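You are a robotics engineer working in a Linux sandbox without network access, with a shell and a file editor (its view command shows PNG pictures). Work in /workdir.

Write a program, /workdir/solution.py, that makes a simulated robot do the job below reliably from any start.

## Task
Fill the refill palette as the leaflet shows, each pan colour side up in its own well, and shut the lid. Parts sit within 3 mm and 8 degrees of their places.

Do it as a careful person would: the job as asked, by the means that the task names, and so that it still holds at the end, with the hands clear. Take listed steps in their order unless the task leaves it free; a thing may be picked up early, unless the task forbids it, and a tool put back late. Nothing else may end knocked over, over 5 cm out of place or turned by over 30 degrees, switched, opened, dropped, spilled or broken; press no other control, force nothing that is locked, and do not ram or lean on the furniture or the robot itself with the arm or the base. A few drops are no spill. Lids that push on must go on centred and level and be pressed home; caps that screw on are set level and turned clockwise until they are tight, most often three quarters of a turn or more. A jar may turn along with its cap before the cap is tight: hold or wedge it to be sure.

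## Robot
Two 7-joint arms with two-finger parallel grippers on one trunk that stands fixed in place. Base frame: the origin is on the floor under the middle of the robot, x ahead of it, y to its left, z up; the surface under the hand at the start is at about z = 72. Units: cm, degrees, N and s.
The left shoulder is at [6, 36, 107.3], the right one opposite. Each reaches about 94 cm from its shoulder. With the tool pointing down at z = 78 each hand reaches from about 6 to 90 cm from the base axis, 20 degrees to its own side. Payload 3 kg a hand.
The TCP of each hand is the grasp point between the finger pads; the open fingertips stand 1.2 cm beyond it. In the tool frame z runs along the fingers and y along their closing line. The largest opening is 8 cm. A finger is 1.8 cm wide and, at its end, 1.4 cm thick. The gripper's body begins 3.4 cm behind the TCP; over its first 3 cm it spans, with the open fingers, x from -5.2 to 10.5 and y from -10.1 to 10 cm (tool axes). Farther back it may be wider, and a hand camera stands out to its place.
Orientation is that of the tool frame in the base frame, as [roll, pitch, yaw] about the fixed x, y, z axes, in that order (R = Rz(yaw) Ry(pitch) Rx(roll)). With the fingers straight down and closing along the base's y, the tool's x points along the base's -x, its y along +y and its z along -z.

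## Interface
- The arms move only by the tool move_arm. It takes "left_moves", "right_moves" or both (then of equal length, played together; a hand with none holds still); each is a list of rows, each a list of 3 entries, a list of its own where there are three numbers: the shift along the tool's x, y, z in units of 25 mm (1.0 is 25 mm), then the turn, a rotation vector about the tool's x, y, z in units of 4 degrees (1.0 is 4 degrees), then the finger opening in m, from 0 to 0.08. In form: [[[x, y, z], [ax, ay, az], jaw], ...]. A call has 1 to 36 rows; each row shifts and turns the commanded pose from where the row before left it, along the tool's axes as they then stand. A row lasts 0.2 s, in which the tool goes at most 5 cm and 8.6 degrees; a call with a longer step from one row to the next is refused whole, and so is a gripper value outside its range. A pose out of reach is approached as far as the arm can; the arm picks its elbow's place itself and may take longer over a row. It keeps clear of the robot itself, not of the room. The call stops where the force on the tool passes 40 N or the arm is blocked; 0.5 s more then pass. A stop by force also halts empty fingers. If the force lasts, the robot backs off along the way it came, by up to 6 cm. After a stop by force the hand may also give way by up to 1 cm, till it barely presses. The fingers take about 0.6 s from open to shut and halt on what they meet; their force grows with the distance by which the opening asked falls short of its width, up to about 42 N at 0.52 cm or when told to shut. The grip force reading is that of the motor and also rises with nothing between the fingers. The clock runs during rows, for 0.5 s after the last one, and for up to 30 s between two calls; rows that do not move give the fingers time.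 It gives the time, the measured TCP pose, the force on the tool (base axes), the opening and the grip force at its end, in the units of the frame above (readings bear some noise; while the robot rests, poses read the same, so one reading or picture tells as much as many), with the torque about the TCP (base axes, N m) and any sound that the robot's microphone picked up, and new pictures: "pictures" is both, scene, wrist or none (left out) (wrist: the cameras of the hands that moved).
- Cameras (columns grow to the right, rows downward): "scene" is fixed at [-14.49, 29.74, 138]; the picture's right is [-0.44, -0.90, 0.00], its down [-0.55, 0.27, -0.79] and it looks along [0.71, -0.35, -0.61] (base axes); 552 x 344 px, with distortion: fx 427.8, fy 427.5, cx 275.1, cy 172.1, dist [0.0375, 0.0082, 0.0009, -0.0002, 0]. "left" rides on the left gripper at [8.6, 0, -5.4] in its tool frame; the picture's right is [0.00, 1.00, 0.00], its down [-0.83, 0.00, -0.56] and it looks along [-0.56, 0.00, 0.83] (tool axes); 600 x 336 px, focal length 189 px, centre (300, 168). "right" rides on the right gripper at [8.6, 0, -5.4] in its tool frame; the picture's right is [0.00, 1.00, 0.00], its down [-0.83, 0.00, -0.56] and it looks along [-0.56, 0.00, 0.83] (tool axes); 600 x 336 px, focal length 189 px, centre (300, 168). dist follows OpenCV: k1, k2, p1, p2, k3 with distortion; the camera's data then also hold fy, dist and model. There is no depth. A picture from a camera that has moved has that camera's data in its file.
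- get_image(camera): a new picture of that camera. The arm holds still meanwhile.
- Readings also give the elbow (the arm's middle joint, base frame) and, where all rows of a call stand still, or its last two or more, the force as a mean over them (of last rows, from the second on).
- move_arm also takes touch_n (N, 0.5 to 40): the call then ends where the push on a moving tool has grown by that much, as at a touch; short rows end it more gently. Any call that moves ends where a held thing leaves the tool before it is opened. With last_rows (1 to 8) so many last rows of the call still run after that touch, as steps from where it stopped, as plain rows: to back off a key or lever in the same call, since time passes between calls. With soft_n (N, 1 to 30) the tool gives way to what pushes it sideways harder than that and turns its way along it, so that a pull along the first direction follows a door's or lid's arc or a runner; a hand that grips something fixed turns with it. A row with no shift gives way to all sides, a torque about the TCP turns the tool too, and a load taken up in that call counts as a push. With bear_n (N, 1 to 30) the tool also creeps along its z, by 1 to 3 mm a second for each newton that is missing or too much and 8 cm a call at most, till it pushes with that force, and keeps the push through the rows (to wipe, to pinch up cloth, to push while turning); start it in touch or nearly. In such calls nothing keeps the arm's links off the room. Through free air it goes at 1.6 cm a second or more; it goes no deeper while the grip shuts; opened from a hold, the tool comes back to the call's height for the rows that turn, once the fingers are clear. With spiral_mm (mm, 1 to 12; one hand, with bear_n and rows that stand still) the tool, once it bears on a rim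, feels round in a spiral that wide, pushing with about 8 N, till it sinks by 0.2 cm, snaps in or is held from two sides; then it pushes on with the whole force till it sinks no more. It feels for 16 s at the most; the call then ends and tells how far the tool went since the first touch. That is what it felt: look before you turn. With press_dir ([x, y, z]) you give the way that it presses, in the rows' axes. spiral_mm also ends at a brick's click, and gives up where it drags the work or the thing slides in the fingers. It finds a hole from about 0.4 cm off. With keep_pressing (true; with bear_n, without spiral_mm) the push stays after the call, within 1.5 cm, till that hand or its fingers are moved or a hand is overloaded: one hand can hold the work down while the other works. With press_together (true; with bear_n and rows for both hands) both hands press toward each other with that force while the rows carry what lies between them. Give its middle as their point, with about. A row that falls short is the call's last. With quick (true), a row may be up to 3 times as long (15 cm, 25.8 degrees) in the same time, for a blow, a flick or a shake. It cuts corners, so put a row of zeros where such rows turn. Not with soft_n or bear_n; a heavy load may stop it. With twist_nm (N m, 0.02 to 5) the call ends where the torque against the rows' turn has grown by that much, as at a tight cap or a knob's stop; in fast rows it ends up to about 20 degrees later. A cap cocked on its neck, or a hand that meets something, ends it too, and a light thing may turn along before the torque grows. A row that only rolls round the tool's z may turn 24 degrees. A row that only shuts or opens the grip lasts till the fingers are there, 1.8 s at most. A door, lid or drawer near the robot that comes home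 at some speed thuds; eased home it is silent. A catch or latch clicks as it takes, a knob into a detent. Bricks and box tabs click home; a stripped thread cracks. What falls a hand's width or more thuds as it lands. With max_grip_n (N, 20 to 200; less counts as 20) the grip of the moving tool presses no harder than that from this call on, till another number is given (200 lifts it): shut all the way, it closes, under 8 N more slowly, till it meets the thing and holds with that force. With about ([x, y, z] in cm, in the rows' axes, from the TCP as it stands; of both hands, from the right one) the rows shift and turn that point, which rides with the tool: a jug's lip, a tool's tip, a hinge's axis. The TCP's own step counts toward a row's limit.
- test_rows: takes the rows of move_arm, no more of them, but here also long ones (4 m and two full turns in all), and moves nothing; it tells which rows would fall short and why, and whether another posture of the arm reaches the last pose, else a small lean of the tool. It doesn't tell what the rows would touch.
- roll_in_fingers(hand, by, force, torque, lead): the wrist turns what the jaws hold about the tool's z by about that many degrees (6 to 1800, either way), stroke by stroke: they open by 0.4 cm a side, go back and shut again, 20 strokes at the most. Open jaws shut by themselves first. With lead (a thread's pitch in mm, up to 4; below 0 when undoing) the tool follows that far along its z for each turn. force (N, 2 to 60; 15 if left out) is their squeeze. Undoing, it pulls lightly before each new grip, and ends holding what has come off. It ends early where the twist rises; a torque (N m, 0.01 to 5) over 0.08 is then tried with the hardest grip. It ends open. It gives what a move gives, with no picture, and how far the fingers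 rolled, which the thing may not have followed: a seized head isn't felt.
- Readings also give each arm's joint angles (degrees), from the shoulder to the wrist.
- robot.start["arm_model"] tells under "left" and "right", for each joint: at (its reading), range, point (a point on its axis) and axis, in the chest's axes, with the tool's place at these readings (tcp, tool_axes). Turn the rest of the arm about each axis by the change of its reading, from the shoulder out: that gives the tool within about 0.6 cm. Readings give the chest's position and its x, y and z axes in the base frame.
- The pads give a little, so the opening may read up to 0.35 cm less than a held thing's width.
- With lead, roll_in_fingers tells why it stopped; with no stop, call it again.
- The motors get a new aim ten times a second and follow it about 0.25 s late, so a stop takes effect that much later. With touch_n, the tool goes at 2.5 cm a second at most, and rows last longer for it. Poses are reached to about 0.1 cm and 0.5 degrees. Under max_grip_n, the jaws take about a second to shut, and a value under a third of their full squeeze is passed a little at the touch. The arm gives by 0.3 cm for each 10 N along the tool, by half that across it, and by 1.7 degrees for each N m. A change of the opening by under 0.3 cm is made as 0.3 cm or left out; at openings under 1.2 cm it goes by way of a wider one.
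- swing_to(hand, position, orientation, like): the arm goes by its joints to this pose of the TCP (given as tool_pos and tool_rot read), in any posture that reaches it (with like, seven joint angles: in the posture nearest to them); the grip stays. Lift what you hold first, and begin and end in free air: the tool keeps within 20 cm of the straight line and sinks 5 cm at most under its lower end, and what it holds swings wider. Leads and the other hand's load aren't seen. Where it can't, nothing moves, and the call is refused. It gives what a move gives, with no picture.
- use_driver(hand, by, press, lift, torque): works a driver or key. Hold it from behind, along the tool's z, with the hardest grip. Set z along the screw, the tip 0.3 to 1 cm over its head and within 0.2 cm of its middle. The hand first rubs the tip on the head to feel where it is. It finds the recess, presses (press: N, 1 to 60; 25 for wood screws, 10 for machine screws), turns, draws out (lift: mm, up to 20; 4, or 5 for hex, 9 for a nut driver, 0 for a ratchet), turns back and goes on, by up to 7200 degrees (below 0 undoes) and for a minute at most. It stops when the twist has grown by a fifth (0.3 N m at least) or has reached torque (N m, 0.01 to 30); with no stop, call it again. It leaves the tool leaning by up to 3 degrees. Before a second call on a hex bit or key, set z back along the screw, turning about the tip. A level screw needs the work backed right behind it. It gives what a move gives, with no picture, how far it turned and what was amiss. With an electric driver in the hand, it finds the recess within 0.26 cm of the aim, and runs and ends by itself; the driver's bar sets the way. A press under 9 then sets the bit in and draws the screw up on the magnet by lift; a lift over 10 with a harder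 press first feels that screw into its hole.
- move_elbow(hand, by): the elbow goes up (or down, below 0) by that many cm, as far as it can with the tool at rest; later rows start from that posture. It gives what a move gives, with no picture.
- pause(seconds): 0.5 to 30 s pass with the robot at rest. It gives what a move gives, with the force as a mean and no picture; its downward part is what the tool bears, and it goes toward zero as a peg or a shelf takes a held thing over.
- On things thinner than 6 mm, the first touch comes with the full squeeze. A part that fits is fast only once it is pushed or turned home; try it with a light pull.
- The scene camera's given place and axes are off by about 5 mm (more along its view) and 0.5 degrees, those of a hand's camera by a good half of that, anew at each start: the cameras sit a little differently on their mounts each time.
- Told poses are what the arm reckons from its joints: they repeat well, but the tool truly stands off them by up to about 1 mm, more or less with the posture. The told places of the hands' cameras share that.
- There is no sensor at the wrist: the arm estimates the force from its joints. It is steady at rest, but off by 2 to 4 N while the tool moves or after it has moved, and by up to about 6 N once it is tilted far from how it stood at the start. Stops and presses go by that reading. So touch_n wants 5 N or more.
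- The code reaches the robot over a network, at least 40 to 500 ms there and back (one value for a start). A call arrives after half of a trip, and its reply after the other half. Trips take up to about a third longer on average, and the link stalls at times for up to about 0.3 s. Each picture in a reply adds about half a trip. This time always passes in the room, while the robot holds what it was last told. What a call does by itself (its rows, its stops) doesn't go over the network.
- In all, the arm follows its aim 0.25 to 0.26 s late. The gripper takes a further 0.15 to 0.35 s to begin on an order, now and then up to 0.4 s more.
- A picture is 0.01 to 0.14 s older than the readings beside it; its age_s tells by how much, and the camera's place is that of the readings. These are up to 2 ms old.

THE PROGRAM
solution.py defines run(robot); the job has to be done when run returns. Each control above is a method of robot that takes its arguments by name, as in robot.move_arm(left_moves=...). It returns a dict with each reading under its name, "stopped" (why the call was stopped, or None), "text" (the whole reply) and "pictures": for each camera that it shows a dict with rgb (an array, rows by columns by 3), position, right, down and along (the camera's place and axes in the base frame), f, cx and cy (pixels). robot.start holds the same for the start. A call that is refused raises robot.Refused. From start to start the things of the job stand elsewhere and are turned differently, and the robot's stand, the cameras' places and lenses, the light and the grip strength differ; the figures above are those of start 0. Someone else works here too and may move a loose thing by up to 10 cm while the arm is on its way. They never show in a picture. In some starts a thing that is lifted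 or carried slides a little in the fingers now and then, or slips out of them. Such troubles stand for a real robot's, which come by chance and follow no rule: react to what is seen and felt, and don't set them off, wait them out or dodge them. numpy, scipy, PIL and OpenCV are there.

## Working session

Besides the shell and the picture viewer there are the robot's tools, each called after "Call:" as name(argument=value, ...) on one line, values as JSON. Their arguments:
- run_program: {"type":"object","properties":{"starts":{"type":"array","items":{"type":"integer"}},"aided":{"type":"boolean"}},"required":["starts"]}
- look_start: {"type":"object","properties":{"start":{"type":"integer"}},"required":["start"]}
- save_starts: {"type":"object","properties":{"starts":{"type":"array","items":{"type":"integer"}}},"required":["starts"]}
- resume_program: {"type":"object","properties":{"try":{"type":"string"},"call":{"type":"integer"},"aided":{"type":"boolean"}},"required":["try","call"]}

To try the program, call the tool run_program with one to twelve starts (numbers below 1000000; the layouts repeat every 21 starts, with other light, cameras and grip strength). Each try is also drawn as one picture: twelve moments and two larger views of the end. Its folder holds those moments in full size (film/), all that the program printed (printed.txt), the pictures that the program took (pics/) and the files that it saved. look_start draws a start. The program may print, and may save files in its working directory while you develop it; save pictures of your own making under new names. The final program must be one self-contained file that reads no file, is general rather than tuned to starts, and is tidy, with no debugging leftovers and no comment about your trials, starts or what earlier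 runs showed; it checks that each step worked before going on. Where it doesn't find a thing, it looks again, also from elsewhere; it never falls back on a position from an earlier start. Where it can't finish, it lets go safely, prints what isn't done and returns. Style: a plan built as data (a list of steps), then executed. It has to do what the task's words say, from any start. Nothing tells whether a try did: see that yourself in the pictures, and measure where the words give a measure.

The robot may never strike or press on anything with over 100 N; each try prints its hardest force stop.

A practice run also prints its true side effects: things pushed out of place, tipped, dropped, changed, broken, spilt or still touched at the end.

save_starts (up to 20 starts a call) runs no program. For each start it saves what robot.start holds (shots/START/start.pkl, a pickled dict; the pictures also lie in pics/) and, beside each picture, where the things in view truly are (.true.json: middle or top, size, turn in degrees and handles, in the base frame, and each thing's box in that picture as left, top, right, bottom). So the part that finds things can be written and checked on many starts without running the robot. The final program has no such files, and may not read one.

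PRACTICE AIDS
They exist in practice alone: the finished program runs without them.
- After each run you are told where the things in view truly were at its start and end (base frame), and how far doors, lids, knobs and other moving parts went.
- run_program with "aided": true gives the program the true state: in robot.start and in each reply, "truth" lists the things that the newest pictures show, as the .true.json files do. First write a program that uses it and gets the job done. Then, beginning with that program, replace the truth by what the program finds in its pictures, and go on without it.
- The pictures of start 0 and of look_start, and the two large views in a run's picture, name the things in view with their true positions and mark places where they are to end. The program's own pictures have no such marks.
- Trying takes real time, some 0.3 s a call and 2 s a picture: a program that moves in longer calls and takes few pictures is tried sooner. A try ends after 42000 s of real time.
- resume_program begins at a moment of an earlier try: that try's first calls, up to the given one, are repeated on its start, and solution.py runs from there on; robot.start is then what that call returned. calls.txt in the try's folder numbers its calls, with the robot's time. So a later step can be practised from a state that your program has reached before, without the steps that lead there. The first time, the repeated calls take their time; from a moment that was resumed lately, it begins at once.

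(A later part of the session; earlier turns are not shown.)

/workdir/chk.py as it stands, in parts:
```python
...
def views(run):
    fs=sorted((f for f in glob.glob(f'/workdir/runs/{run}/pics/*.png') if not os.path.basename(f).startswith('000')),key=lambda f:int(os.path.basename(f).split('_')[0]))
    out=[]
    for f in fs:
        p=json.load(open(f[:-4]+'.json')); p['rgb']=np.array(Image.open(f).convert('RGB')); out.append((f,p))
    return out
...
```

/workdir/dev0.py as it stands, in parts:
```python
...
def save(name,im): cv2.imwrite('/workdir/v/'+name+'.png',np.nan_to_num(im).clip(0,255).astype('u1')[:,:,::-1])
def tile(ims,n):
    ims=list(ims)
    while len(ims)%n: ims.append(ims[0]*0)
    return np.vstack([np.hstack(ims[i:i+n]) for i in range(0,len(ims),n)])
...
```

View /workdir/v/c0.png

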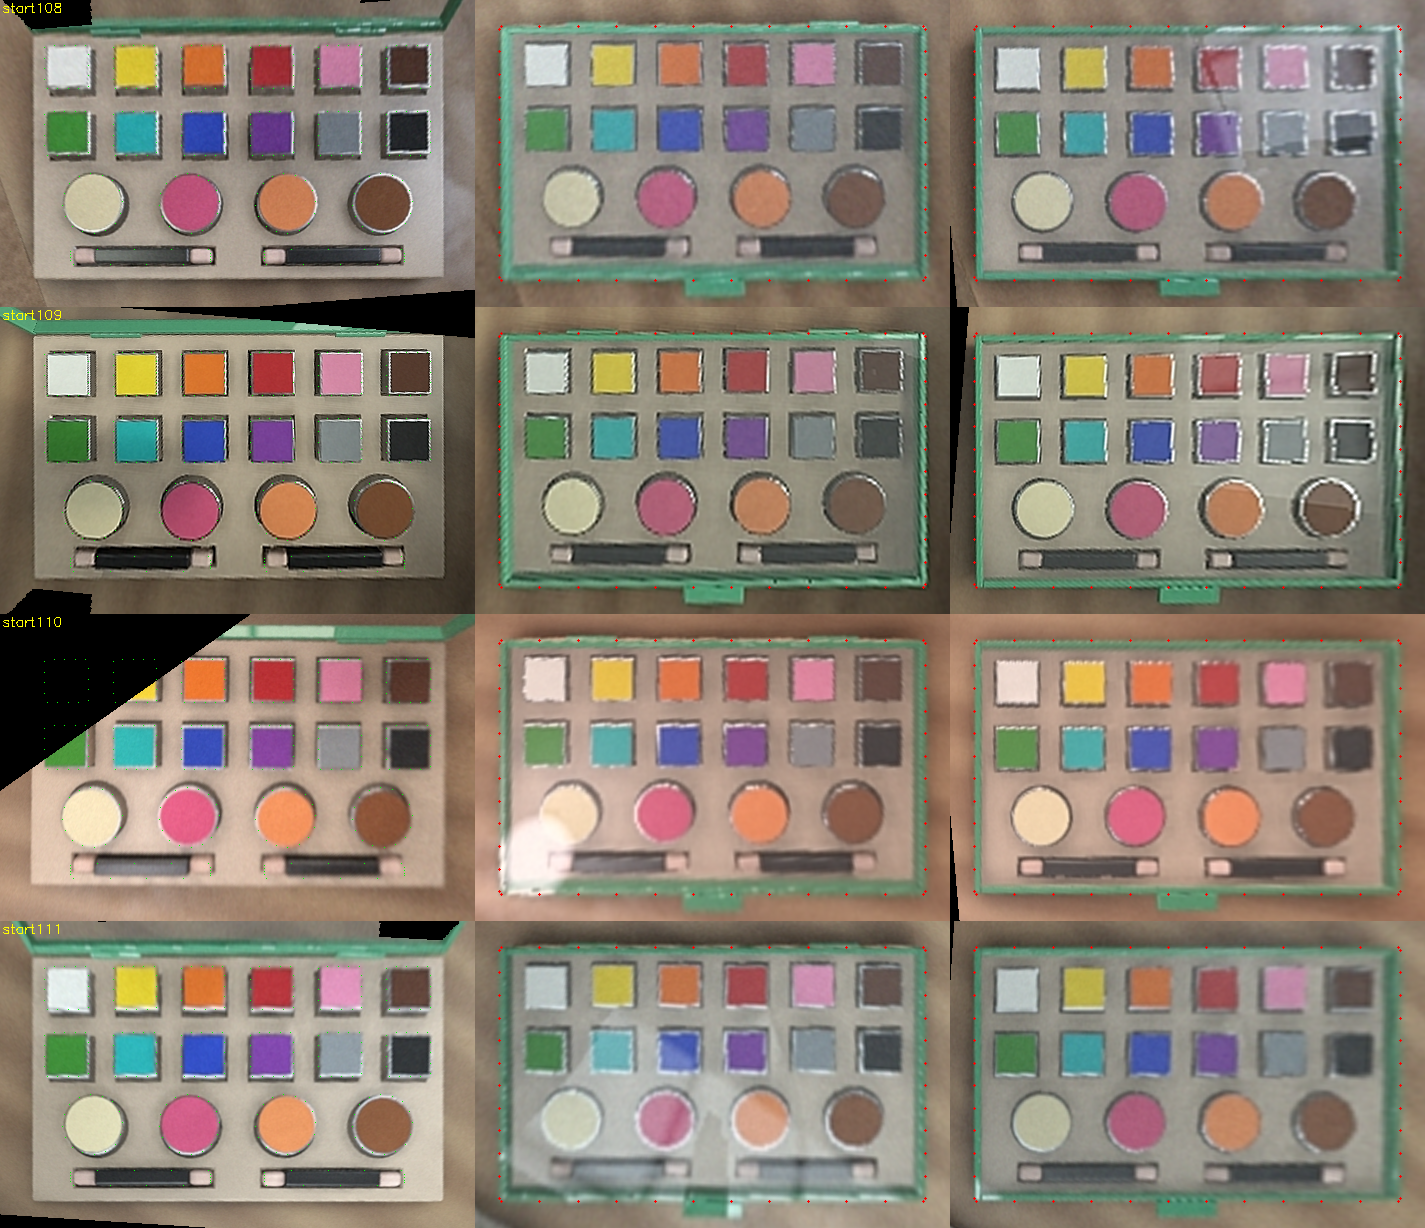

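View /workdir/v/c1.png

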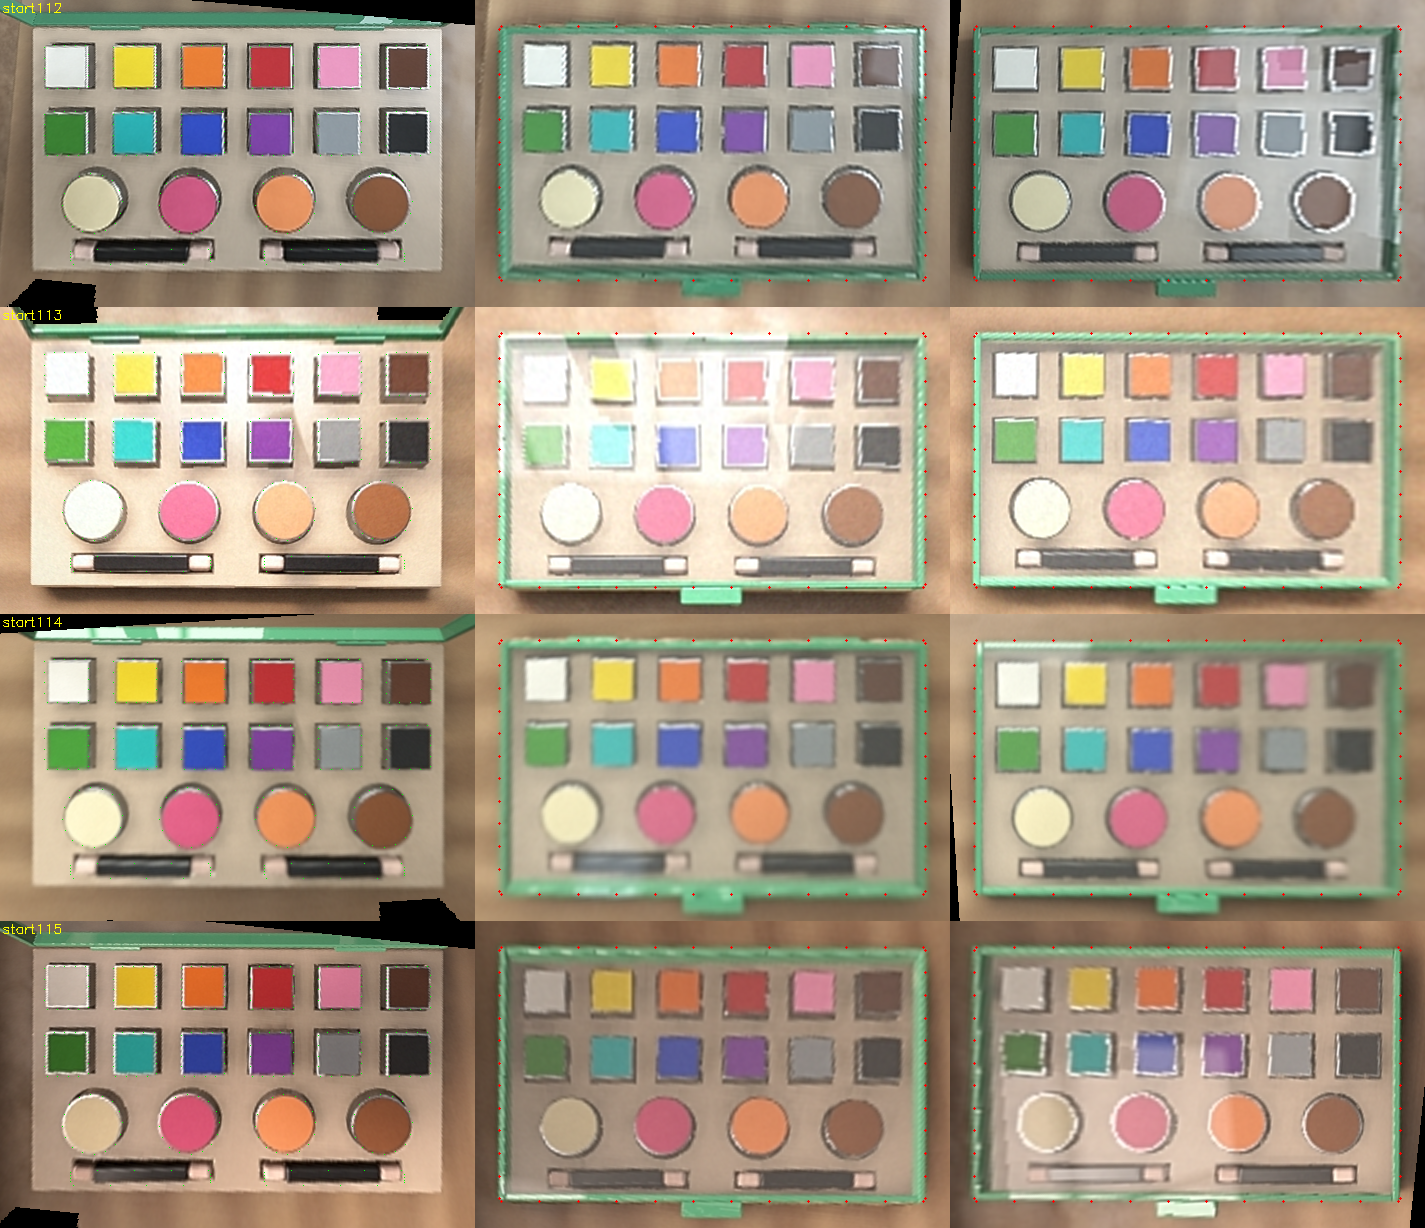

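View /workdir/v/c2.png

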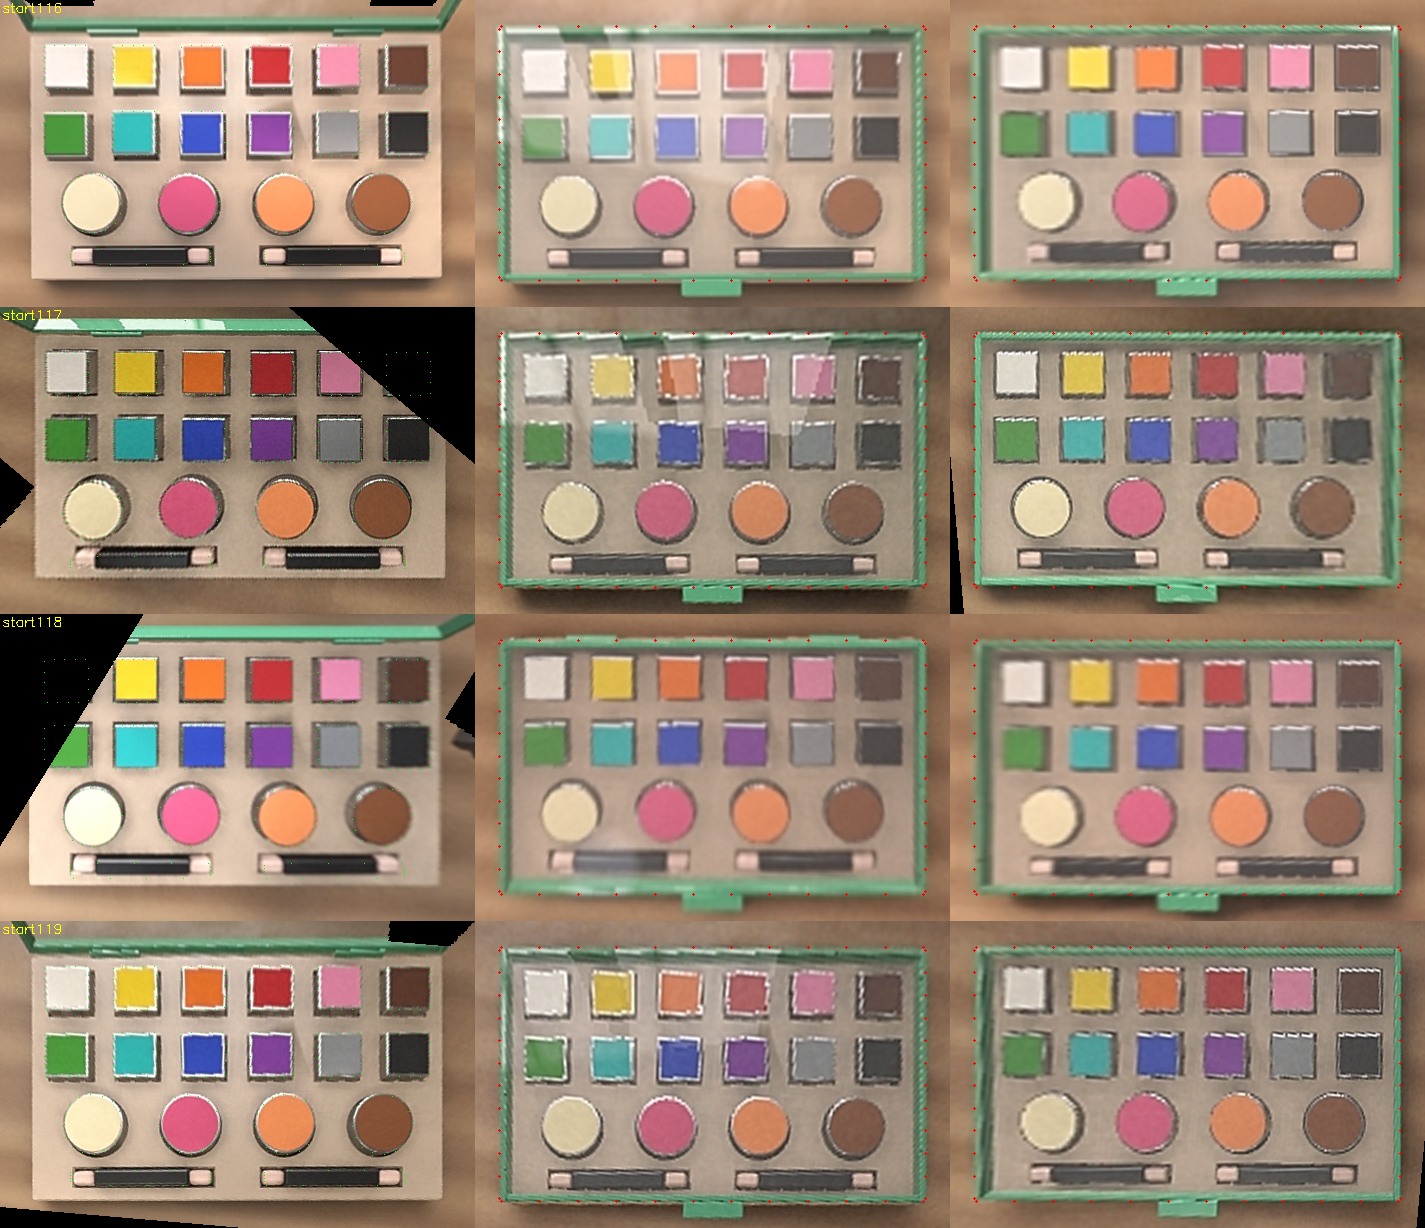

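```bash
cd /workdir && for d in runs/041_start*; do echo $d $(awk '{print NF}' $d/calls.txt | sort -u | tr '\n' ' ') $(grep -c get_image $d/calls.txt); done; grep -v '#DBG' src/p3.py; grep -v '#DBG' src/p4.py
```

```text
runs/041_start108 4 85
runs/041_start109 4 93
runs/041_start110 4 108
runs/041_start111 4 102
runs/041_start112 4 106
runs/041_start113 4 192
runs/041_start114 4 90
runs/041_start115 4 93
runs/041_start116 4 115
runs/041_start117 4 97
runs/041_start118 4 111
runs/041_start119 4 111
# -------------------------------------------------------------- the arm's room
#
# A pose of a hand is (x, y, z, heading, tilt): the TCP, the heading of the side
# that bears the camera, and how far that side is raised.


def tool_axes(poses):
    poses = np.asarray(poses, float)
    return turned("z", poses[..., 3]) @ np.diag([1.0, -1, -1]) @ turned("y", poses[..., 4])


def rods(*parts):
    """Balls (x, y, z, radius) along rods that are given as (end, end, radius)."""
    balls = []
    for a, b, radius in parts:
        count = int(np.ceil(np.linalg.norm(np.subtract(b, a)) / max(radius, 0.9))) + 1
        balls += [(*point, radius) for point in np.linspace(a, b, count)]
    return np.array(balls)


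HAND_BALLS = rods(
    ((0, -8.2, -5.5), (0, 8.2, -5.5), 2.1), ((0, -8.2, -8.2), (0, 8.2, -8.2), 2.1),
    *[((x, y, -4.3), (x, y, -9.4), 1.0) for x in (-1.2, 1.2) for y in (-9.3, 9.3)],
    *[((-4.6, -1.2, z), (-4.6, 1.2, z), 0.65) for z in (-4.8, -6.0, -7.2)],
    ((2, 0, -7), (8, 0, -6.6), 1.3), ((9.4, -0.4, -6.3), (9.4, 0.4, -6.3), 1.9),
    ((0, 0, -13), (0, 0, -23), 4.7), ((-3, 3, -13.2), (-4.4, 4.4, -13.2), 2.9))
FINGER_BALLS = rods(*[((x, y, 0.85), (x, y, -0.8), 0.35) for x in (-0.55, 0.55) for y in (0.35, 1.1)],
                    ((0, 1.0, -1.4), (0, 1.7, -3.0), 1.0))


SWIVEL = 13.0         # how far the elbow may swing out of the arm's upright plane
ELBOW_LIMIT = -36.5   # a wall runs close along the robot's right side
WALL = Box.spanning(ORIGIN, LEVEL, (-60, -90, 0), (140, -48, 200))


class Arm:
    """What an arm reaches and where its links are, with the elbow up."""

    def __init__(self, name, start):
        model = start["arm_model"][name]
        joints = np.array(model["point"], float)
        self.name = name
        self.side = 1 if name == "left" else -1
        self.shoulder = joints[0] + start["chest position"]
        self.model = (np.array(model["at"], float), np.vstack([joints, model["tcp"]]) + start["chest position"],
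                      unit(np.array(model["axis"], float)))
        self.upper, self.lower, _ = np.linalg.norm(joints[[3, 4, 6]] - joints[[0, 3, 4]], axis=1)
        across = np.cross(model["axis"][5], model["axis"][6])
        self.offset = abs((joints[6] - joints[4]) @ across)
        self.stem = abs((model["tcp"] - joints[4]) @ model["axis"][6])
        self.crook = np.arccos(abs(unit(joints[4] - joints[3]) @ model["axis"][4]))
        self.roll_range = model["range"][6]
        self.rest = np.array([34.0, self.side * 35.0, 114.0, 180.0, 0.0])
        self.mishaps = []   # poses that did not work out
        self.bumps = []     # poses at which the arm ran into something

    def misgivings(self, poses):
        """An extra cost for poses like those that did not work out."""
        return sum(8.0 * (effort(poses, mishap) < HOVER + 1.5) for mishap in self.mishaps)

    def chain(self, postures):
        """For rows of joint angles: the elbow, its swivel out of the arm's upright plane, and the Jacobian."""
        angles, points, axes = self.model
        points, axes = np.tile(points, (len(postures), 1, 1)), np.tile(axes, (len(postures), 1, 1))
        for k, angle in enumerate((postures - angles).T):
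            turn = Rotation.from_rotvec(-axes[:, k] * angle[:, None], degrees=True).as_matrix()
            points[:, k + 1:] = (points[:, k + 1:] - points[:, k, None]) @ turn + points[:, k, None]
            axes[:, k + 1:] = axes[:, k + 1:] @ turn
        line, elbow = unit(points[:, 4] - self.shoulder), points[:, 3] - self.shoulder
        up = unit([0, 0, 1] - line * line[:, 2:])
        swivel = np.degrees(np.arctan2(self.side * (np.cross(up, line) * elbow).sum(1), (up * elbow).sum(1)))
        jacobian = np.concatenate([np.cross(axes, points[:, 7:] - points[:, :7]) / 100, axes], 2).transpose(0, 2, 1)
        return points[:, 3], swivel, jacobian

    def swivelled(self, posture, swivels):
        """The postures that leave the tool where it is, with the elbow at these swivels."""
        postures = np.tile(posture, (len(swivels), 1))
        for _ in range(25):
            _, swivel, jacobian = self.chain(postures)
            idle = np.linalg.svd(jacobian)[2][:, -1]
            rate = self.chain(postures + idle)[1] - swivel
            postures += idle * np.clip((swivels - swivel) / rate, -4, 4)[:, None]
        return postures

    def elbow_strain(self, postures, poses):
        """For each posture and each row, how far the elbow will be from where it belongs; over 1 is too far."""
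        axes = tool_axes(poses)
        turns = Rotation.from_matrix(axes[1:] @ axes[:-1].transpose(0, 2, 1)).as_rotvec()
        strains = []
        for twist in np.c_[np.diff(poses[:, :3], axis=0) / 100, turns]:
            for _ in range(2):
                elbow, swivel, jacobian = self.chain(postures)
                postures = postures + np.degrees(np.linalg.pinv(jacobian) @ twist) / 2
            strains.append(np.maximum(np.abs(swivel) / SWIVEL, 1 - (elbow[:, 1] - ELBOW_LIMIT) / 4))
        return np.transpose(strains)

    def links(self, poses, axes):
        """Balls along the wrist and the forearm, and by how many degrees (or the like) each pose is within reach."""
        down = axes[..., 2]
        knuckle = poses[:, :3] - self.stem * down
        level = unit((knuckle - self.shoulder) * [1, 1, 0])
        forearm = unit(level + [0, 0, -0.3])
        for _ in range(4):
            aim = forearm + 0.25 * level + [0, 0, 0.12]
            outward = unit(aim - (aim * down).sum(-1, keepdims=True) * down)
            wrist = knuckle - self.offset * outward
            span = np.linalg.norm(wrist - self.shoulder, axis=-1, keepdims=True)
            line = (wrist - self.shoulder) / span
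            bend = self.crook + np.arccos(np.clip(
                (self.lower ** 2 + span ** 2 - self.upper ** 2) / (2 * self.lower * span), -1, 1))
            forearm = line * np.cos(bend) - unit([0, 0, 1] - line * line[:, 2:]) * np.sin(bend)
        expected = poses[:, 3] - 180 - np.degrees(np.arctan2(level[:, 1], level[:, 0]))
        roll = np.degrees(np.arctan2(-(outward * axes[..., 1]).sum(-1), -(outward * axes[..., 0]).sum(-1)))
        roll = self.side * (expected + wrap(roll - expected))
        pitch = np.degrees(np.arctan2((forearm * outward).sum(-1), (forearm * down).sum(-1)))
        slack = np.min([roll - self.roll_range[0] - 10, self.roll_range[1] - 10 - roll, pitch, 160 - pitch,
                        (self.upper + self.lower - 0.5 - span[:, 0]) * 8, (span[:, 0] - 27) * 4,
                        ((outward * level).sum(-1) - 0.3) * 100], 0)
        centres = []
        for twist in np.radians([-20, 0, 20]):   # the elbow may stand a little to one side
            out = outward * np.cos(twist) + np.cross(outward, down) * np.sin(twist)
            wrist, bulge = knuckle - self.offset * out, np.cross(out, down)
            centres += [wrist + k * bulge for k in (0, 4, 8)] + [wrist + 4 * out]
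            centres += [wrist - k * forearm + max(0, 7 - k / 4) * bulge for k in (6, 12, 18, 24, 30)]
        return np.stack(centres, 1), 5.2, slack

    def check(self, poses, boxes, openings, load=(), least=0.0):
        """For each pose the clearance to the boxes and the joints' slack; with less than `least` it is out of reach."""
        poses = np.atleast_2d(poses)
        fingers = np.vstack([FINGER_BALLS + [0, opening / 2, 0, -0.35]   # the camera guides the fingers closely
                             for opening in np.atleast_1d(openings)])
        balls = np.vstack([HAND_BALLS, fingers, fingers * [1, -1, 1, 1], np.reshape(load, (-1, 4))])
        axes = tool_axes(poses)
        links, thickness, slack = self.links(poses, axes)
        centres = np.concatenate([poses[:, None, :3] + balls[:, :3] @ axes.transpose(0, 2, 1), links], 1)
        radii = np.r_[balls[:, 3], np.full(links.shape[1], thickness)]
        low, high = (centres - radii[:, None]).min(1), (centres + radii[:, None]).max(1)
        body = np.r_[:len(HAND_BALLS), len(balls):len(radii)]
        room = np.minimum((centres[:, body, 2] - radii[body]).min(1) - TABLE, 5.0)
        for box in boxes:
            extent = np.abs(box.axes) @ box.half + 5.0
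            near = (slack > least) & (low < box.middle + extent).all(1) & (high > box.middle - extent).all(1)
            if near.any():
                room[near] = np.minimum(room[near], (box.distance(centres[near]) - radii).min(1))
        return np.where(slack > least, room, -np.inf), slack


def effort(a, b):
    """How far it is from pose to pose, with turns counted as the hand's ends feel them."""
    change = np.asarray(b) - a
    return np.linalg.norm(change[..., :3], axis=-1) + 0.2 * np.linalg.norm(change[..., 3:], axis=-1)


def between(a, b, step):
    return np.linspace(a, b, int(np.ceil(effort(a, b) / step)) + 1)


def lattice(ends):
    """Poses all over the table, at the height and the lean of these ends."""
    axes = np.arange(22, 92, 1.5), np.arange(-32, 56, 1.5), ends[:, 2].max(), np.arange(-105, 420, 15), ends[0, 4]
    return np.stack(np.meshgrid(*axes), -1).reshape(-1, 5)


def scatter(ends, count):
    """Random poses about, between and over two ends."""
    dice = np.random.default_rng(count)
    near = dice.integers(2, size=count)
    shares = dice.random((count, 2)) * (dice.random((count, 2)) < 0.5)
    poses = ends[near] + shares[:, [0, 0, 0, 1, 1]] * (ends[1 - near] - ends[near])
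    poses[:, :2] += dice.normal(size=(count, 2)) * dice.choice([0, 3, 10, 18, 18], (count, 1))
    poses[:, 0] = np.maximum(poses[:, 0], 22)    # not in among the robot's own parts
    poses[:, 2] = np.minimum(poses[:, 2] + dice.choice([0, 0, 0, 2, 4, 8, 14, 20, 26], count), 116)
    poses[:, 3] += dice.normal(size=count) * dice.choice([0, 0, 30, 60], count)
    return np.unique(poses, axis=0)


# The tries at a way: the poses that it may pass, and the least room along it, widest first.
LOW_SEARCH = (lattice, (1.5, 1.0))
FREE_SEARCHES = [(partial(scatter, count=250), (1.5,)), (partial(scatter, count=2500), (1.5, 1.0, 0.7))]


def cheapest_chain(nodes, passable, cost):
    """The cheapest chain of nodes from the first to the second; links are tested only when they promise well."""
    tree = cKDTree(nodes * (1, 1, 1, 0.13, 0.13))
    links = [(np.arange(len(near))[:, None] * len(nodes) + near).ravel() for near in (
        tree.query(tree.data[:some], min(count, len(nodes)))[1] for some, count in ((None, 21), (2, 300)))]
    a, b = np.unique(np.sort(np.divmod(np.concatenate(links), len(nodes)), 0), axis=1)
    costs, tested = cost(nodes[a], nodes[b]), a == b
    while True:
        graph = csr_matrix((costs, (a, b)), (len(nodes),) * 2)
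        (out, back), (_, onward) = dijkstra(graph, directed=False, indices=(0, 1), return_predecessors=True)
        if np.isinf(out[1]):
            return None
        chain = [0]
        while chain[-1] != 1:
            chain.append(onward[chain[-1]])
        used = np.isin(a, chain) & ((onward[a] == b) | (onward[b] == a)) & np.isin(b, chain)
        if tested[used].all():
            return nodes[chain]
        promise = np.where(tested, np.inf, costs + np.minimum(out[a] + back[b], out[b] + back[a]) - used)
        batch = np.argsort(promise)[:50 + len(nodes) // 50]
        costs[batch[~passable(nodes[a[batch]], nodes[b[batch]])]] = np.inf
        tested[batch] = True


def straightened(chain, passable):
    """The poses of a chain after its first, less those that can be left out."""
    way = []
    while len(chain) > 1:
        chain = chain[1 + np.flatnonzero(np.r_[True, passable(chain[0], chain[1:])[1:]])[-1]:]
        way.append(chain[0])
    return way


def find_way(room, start, goal, carrying):
    """Poses that lead from start to goal, with `room(poses)` left all along; None if there are none.

    A hand that carries stays low where it can, so that what slips out has no far way to fall.
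    """
    ends = np.array([start, goal], float)
    end_room = np.maximum(room(ends), -3.0) - 0.25

    def passable(a, b, margin):
        """For pairs of poses, by halving; only close to an end in a tight place may the way be as tight."""
        a, b = np.broadcast_arrays(np.atleast_2d(a), np.atleast_2d(b))
        free = np.ones(len(a), bool)
        for parts in 2 ** np.arange(1, 9):
            unsure = free & (effort(a, b) > 0.6 * parts)
            if unsure.any():
                shares = np.arange(1, parts, 2)[:, None] / parts
                poses = (a[unsure, None] + shares * (b - a)[unsure, None]).reshape(-1, 5)
                gone = effort(poses[:, None], ends)
                need = np.maximum(end_room + 0.08 * gone, np.minimum(end_room + 0.4 * gone, 0.4))
                need = np.minimum(need.min(1), margin)
                free[unsure] = (room(poses) > need).reshape(-1, len(shares)).all(1)
        return free

    def cost(a, b):
        rise = np.maximum((a[:, 2] + b[:, 2]) / 2 - ends[:, 2].min(), 0)
        return (effort(a, b) + 3) * (1 + carrying * rise)

    if passable(start, goal, 1.5):
        return [goal]
    for spread, margins in [LOW_SEARCH] * carrying + FREE_SEARCHES:
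        nodes = spread(ends)
        clear = np.concatenate([room(some) for some in np.array_split(nodes, len(nodes) // 5000 + 1)])
        for margin in margins:
            usable = nodes[(clear > margin + 0.1) & (effort(nodes[:, None], ends).min(1) > 0)]
            chain = cheapest_chain(np.vstack([ends, usable]), partial(passable, margin=margin), cost)
            if chain is not None:
                return straightened(chain, partial(passable, margin=margin))
    return None
# ---------------------------------------------------------------------- grasps

HOVER = 3.7        # height of an empty hand over its grasp
LIFT = 2.7         # height of a carried part over the table
BITE = 0.42        # how far the fingers reach down a part that goes into a well
FETCH_BITE = 0.72  # the same for a part that is only moved on the table
ROOM = 0.55        # the least clearance at a grasp
UPENDED = -32.0    # the hand's tilt when it stands a pan on its edge
STROKE = 4.5       # how far a part is drawn along the table at a time
AIM = 0.05         # a held part sits about this much farther from the camera than it seems
PROUD = {SQUARE: 0.11, ROUND: 0.11, STICK: 0.21}    # how far over a well's floor the fingertips may meet the tray
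FEELING = [(0, 0), (0.13, 0), (-0.13, 0), (0, 0.13), (0, -0.13), (0.27, 0), (-0.27, 0), (0.42, 0), (-0.42, 0), (0, 0)]


@dataclass(frozen=True)
class Grip:
    """How the fingers sit on a part."""
    tilt: float
    shift: float    # of the TCP toward the camera's side
    bite: float

    def poses(self, tops, headings):
        """The hand's poses on a part whose top's middle is at `tops`."""
        tops, heading = np.broadcast_arrays(np.asarray(tops, float)[..., :3], np.asarray(headings, float)[..., None])
        heading, tilt = heading[..., 0], np.radians(self.tilt)
        tcp = tops + turned("z", heading) @ [self.shift, 0, 1.2 * np.cos(tilt) + 0.9 * abs(np.sin(tilt)) - self.bite]
        return np.concatenate([tcp, heading[..., None], np.full_like(heading, self.tilt)[..., None]], -1)

    def upended(self, shape, places, heading):
        """The poses at which the hand, leaning the other way, stands a pan so that it will topple onto `places`."""
        swing, thickness = self.tilt - UPENDED, shape.height / 2
        centre = (-shape.half[0] - thickness, 0, TABLE + np.abs(turned("y", swing)[2]) @ (*shape.half, thickness))
        tcp = centre + turned("y", swing) @ self.poses((0, 0, thickness), 0)[:3]
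        return np.c_[places[:, :2], np.zeros((len(places), 3))] + (*(turned("z", heading) @ tcp), heading, UPENDED)

    def raking(self, spot, slope):
        """The pose at which an applicator that is held like this slopes down to a spot, along its yaw."""
        tcp = turned("y", slope) @ self.poses((0.2 - STICK.half[0], 0, 0.7), 0)[:3]
        return np.r_[to_world(spot, tcp), spot[3], self.tilt - slope]

    def raked(self, start):
        """The end of the stroke from such a pose; the hand sinks all along, which keeps the tip pressed down."""
        return start - (*(turned("z", start[3]) @ (STROKE, 0, 0.1 * (self.tilt - start[4]))), 0, 0)

    def load(self, shape):
        """Points, as balls in the tool's frame, along the sides of a part that is held like this."""
        x, y = shape.half
        balls = rods(*[((-x, side * y, -0.3), (x, side * y, -0.3), 0.0) for side in (-1, 1)])
        pose = self.poses(np.zeros(3), 0)
        return np.c_[(balls[:, :3] - pose[:3]) @ tool_axes(pose), balls[:, 3]]


@dataclass
class Move:
    """One way to take a part and bring it somewhere."""
    cost: float
    hand: Arm
    grip: Grip
    skew: float       # of the jaws against the part's sides
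    source: np.ndarray
    target: np.ndarray


@dataclass
class Hold:
    """A part in the fingers."""
    well: Well
    move: Move
    spot: np.ndarray    # relative to the hand


SEATING_GRIPS = [Grip(tilt, shift, BITE) for tilt, shift in (
    (0, 0), (0, 0.4), (-4, 0.4), (-8, 0.4), (-6, 0), (6, 0), (12, 0))]
FETCH_GRIPS = [Grip(tilt, 0, FETCH_BITE) for tilt in (0, -10, -18, 10, 20, 28, 35, 42, 50)]
STRAY_GRIPS = SEATING_GRIPS + [Grip(tilt, 0, bite)
                               for tilt in (0, -8, 10, 20, 35) for bite in (0.8, 0.6, 0.45, 0.3, 0.15)]
DIAGONAL = 45      # the skew at which a square pan is held by two corners; other skewed parts turn as the jaws shut
SKEWS = {SQUARE: (0, -8, 8, DIAGONAL), ROUND: (0,), STICK: (0, -12, 12, -28, 28, -42, 42, -55, 55)}
TURNING_GRIPS = {SQUARE: Grip(50, -0.85, 0.75), ROUND: Grip(50, -0.35, 0.75)}
TOPPLING_GRIPS = [Grip(tilt, 0, 0.7) for tilt in (0, 15, 30, 45)]
DRAWING_GRIPS = [Grip(tilt, 0, 0) for tilt in (0, -10, 10, 25, 40, 48)]
RAKING_GRIPS = [Grip(tilt, -2.9, FETCH_BITE) for tilt in (35, 42, 50)]


def raised(poses, by=HOVER):
    return poses + np.array([0, 0, by, 0, 0])


def headings_on(period, yaw):
    """All headings that differ from the yaw by whole periods; without a period, every 15 degrees."""
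    period = period or 15.0
    return np.arange(yaw % period - 180, 420, period)


def opening_for(shape, skew=0.0):
    """How wide the jaws come down around a part."""
    cos, sin = np.cos(np.radians(skew)), abs(np.sin(np.radians(skew)))
    return 2 * min(shape.half[1] * cos + shape.half[0] * sin, (shape.half[1] + FINGERTIPS[0] * sin) / cos) + 1.1


def grasp_costs(arm, poses, boxes, opening, load=()):
    """What speaks against coming straight down to each pose; infinite where it cannot be done."""
    room, slack = arm.check(poses, boxes, opening, load)
    for lift in (HOVER / 2, HOVER):
        usable = room > ROOM
        if usable.any():
            above = arm.check(raised(poses[usable], lift), boxes, opening, load)
            room[usable], slack[usable] = np.minimum((room[usable], slack[usable]), above)
    costs = 6 / np.clip(room, ROOM, 2.5) + np.maximum(15 - slack, 0) / 4
    return np.where(room > ROOM, costs + arm.misgivings(poses), np.inf)
```

View /workdir/runs/041_start113/film.png

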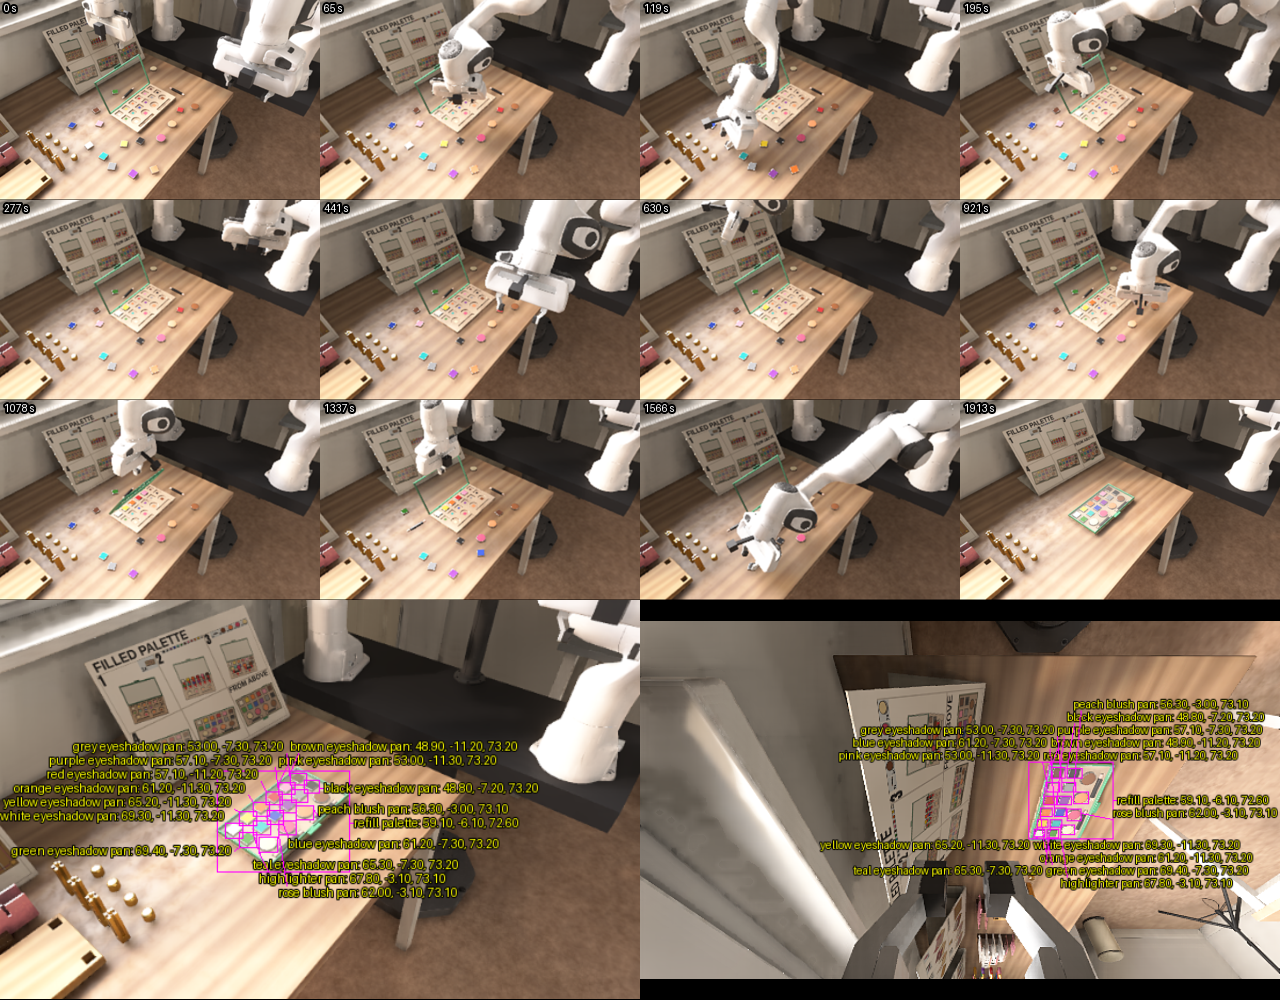

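```bash
cd /workdir && cat > t53.py <<'E'
from chk import *
run=sys.argv[1]; a,b=int(sys.argv[2]),int(sys.argv[3])
P=views(run); T=[l.split() for l in open(f'runs/{run}/calls.txt') if 'get_image' in l]
ims=[]
for k,((f,p),t) in list(enumerate(zip(P,T)))[a:b]:
    im=cv2.resize(p['rgb'],(200,112),interpolation=cv2.INTER_AREA); cv2.putText(im,f"{k} {f.split('_')[-1][0]} c{t[0]} {float(t[1]):.0f}s",(2,10),0,0.38,(0,0,255),1); ims.append(im)
save('a',tile(ims,7))
E
python t53.py 041_start113 16 86
```

```text
(no output)
```

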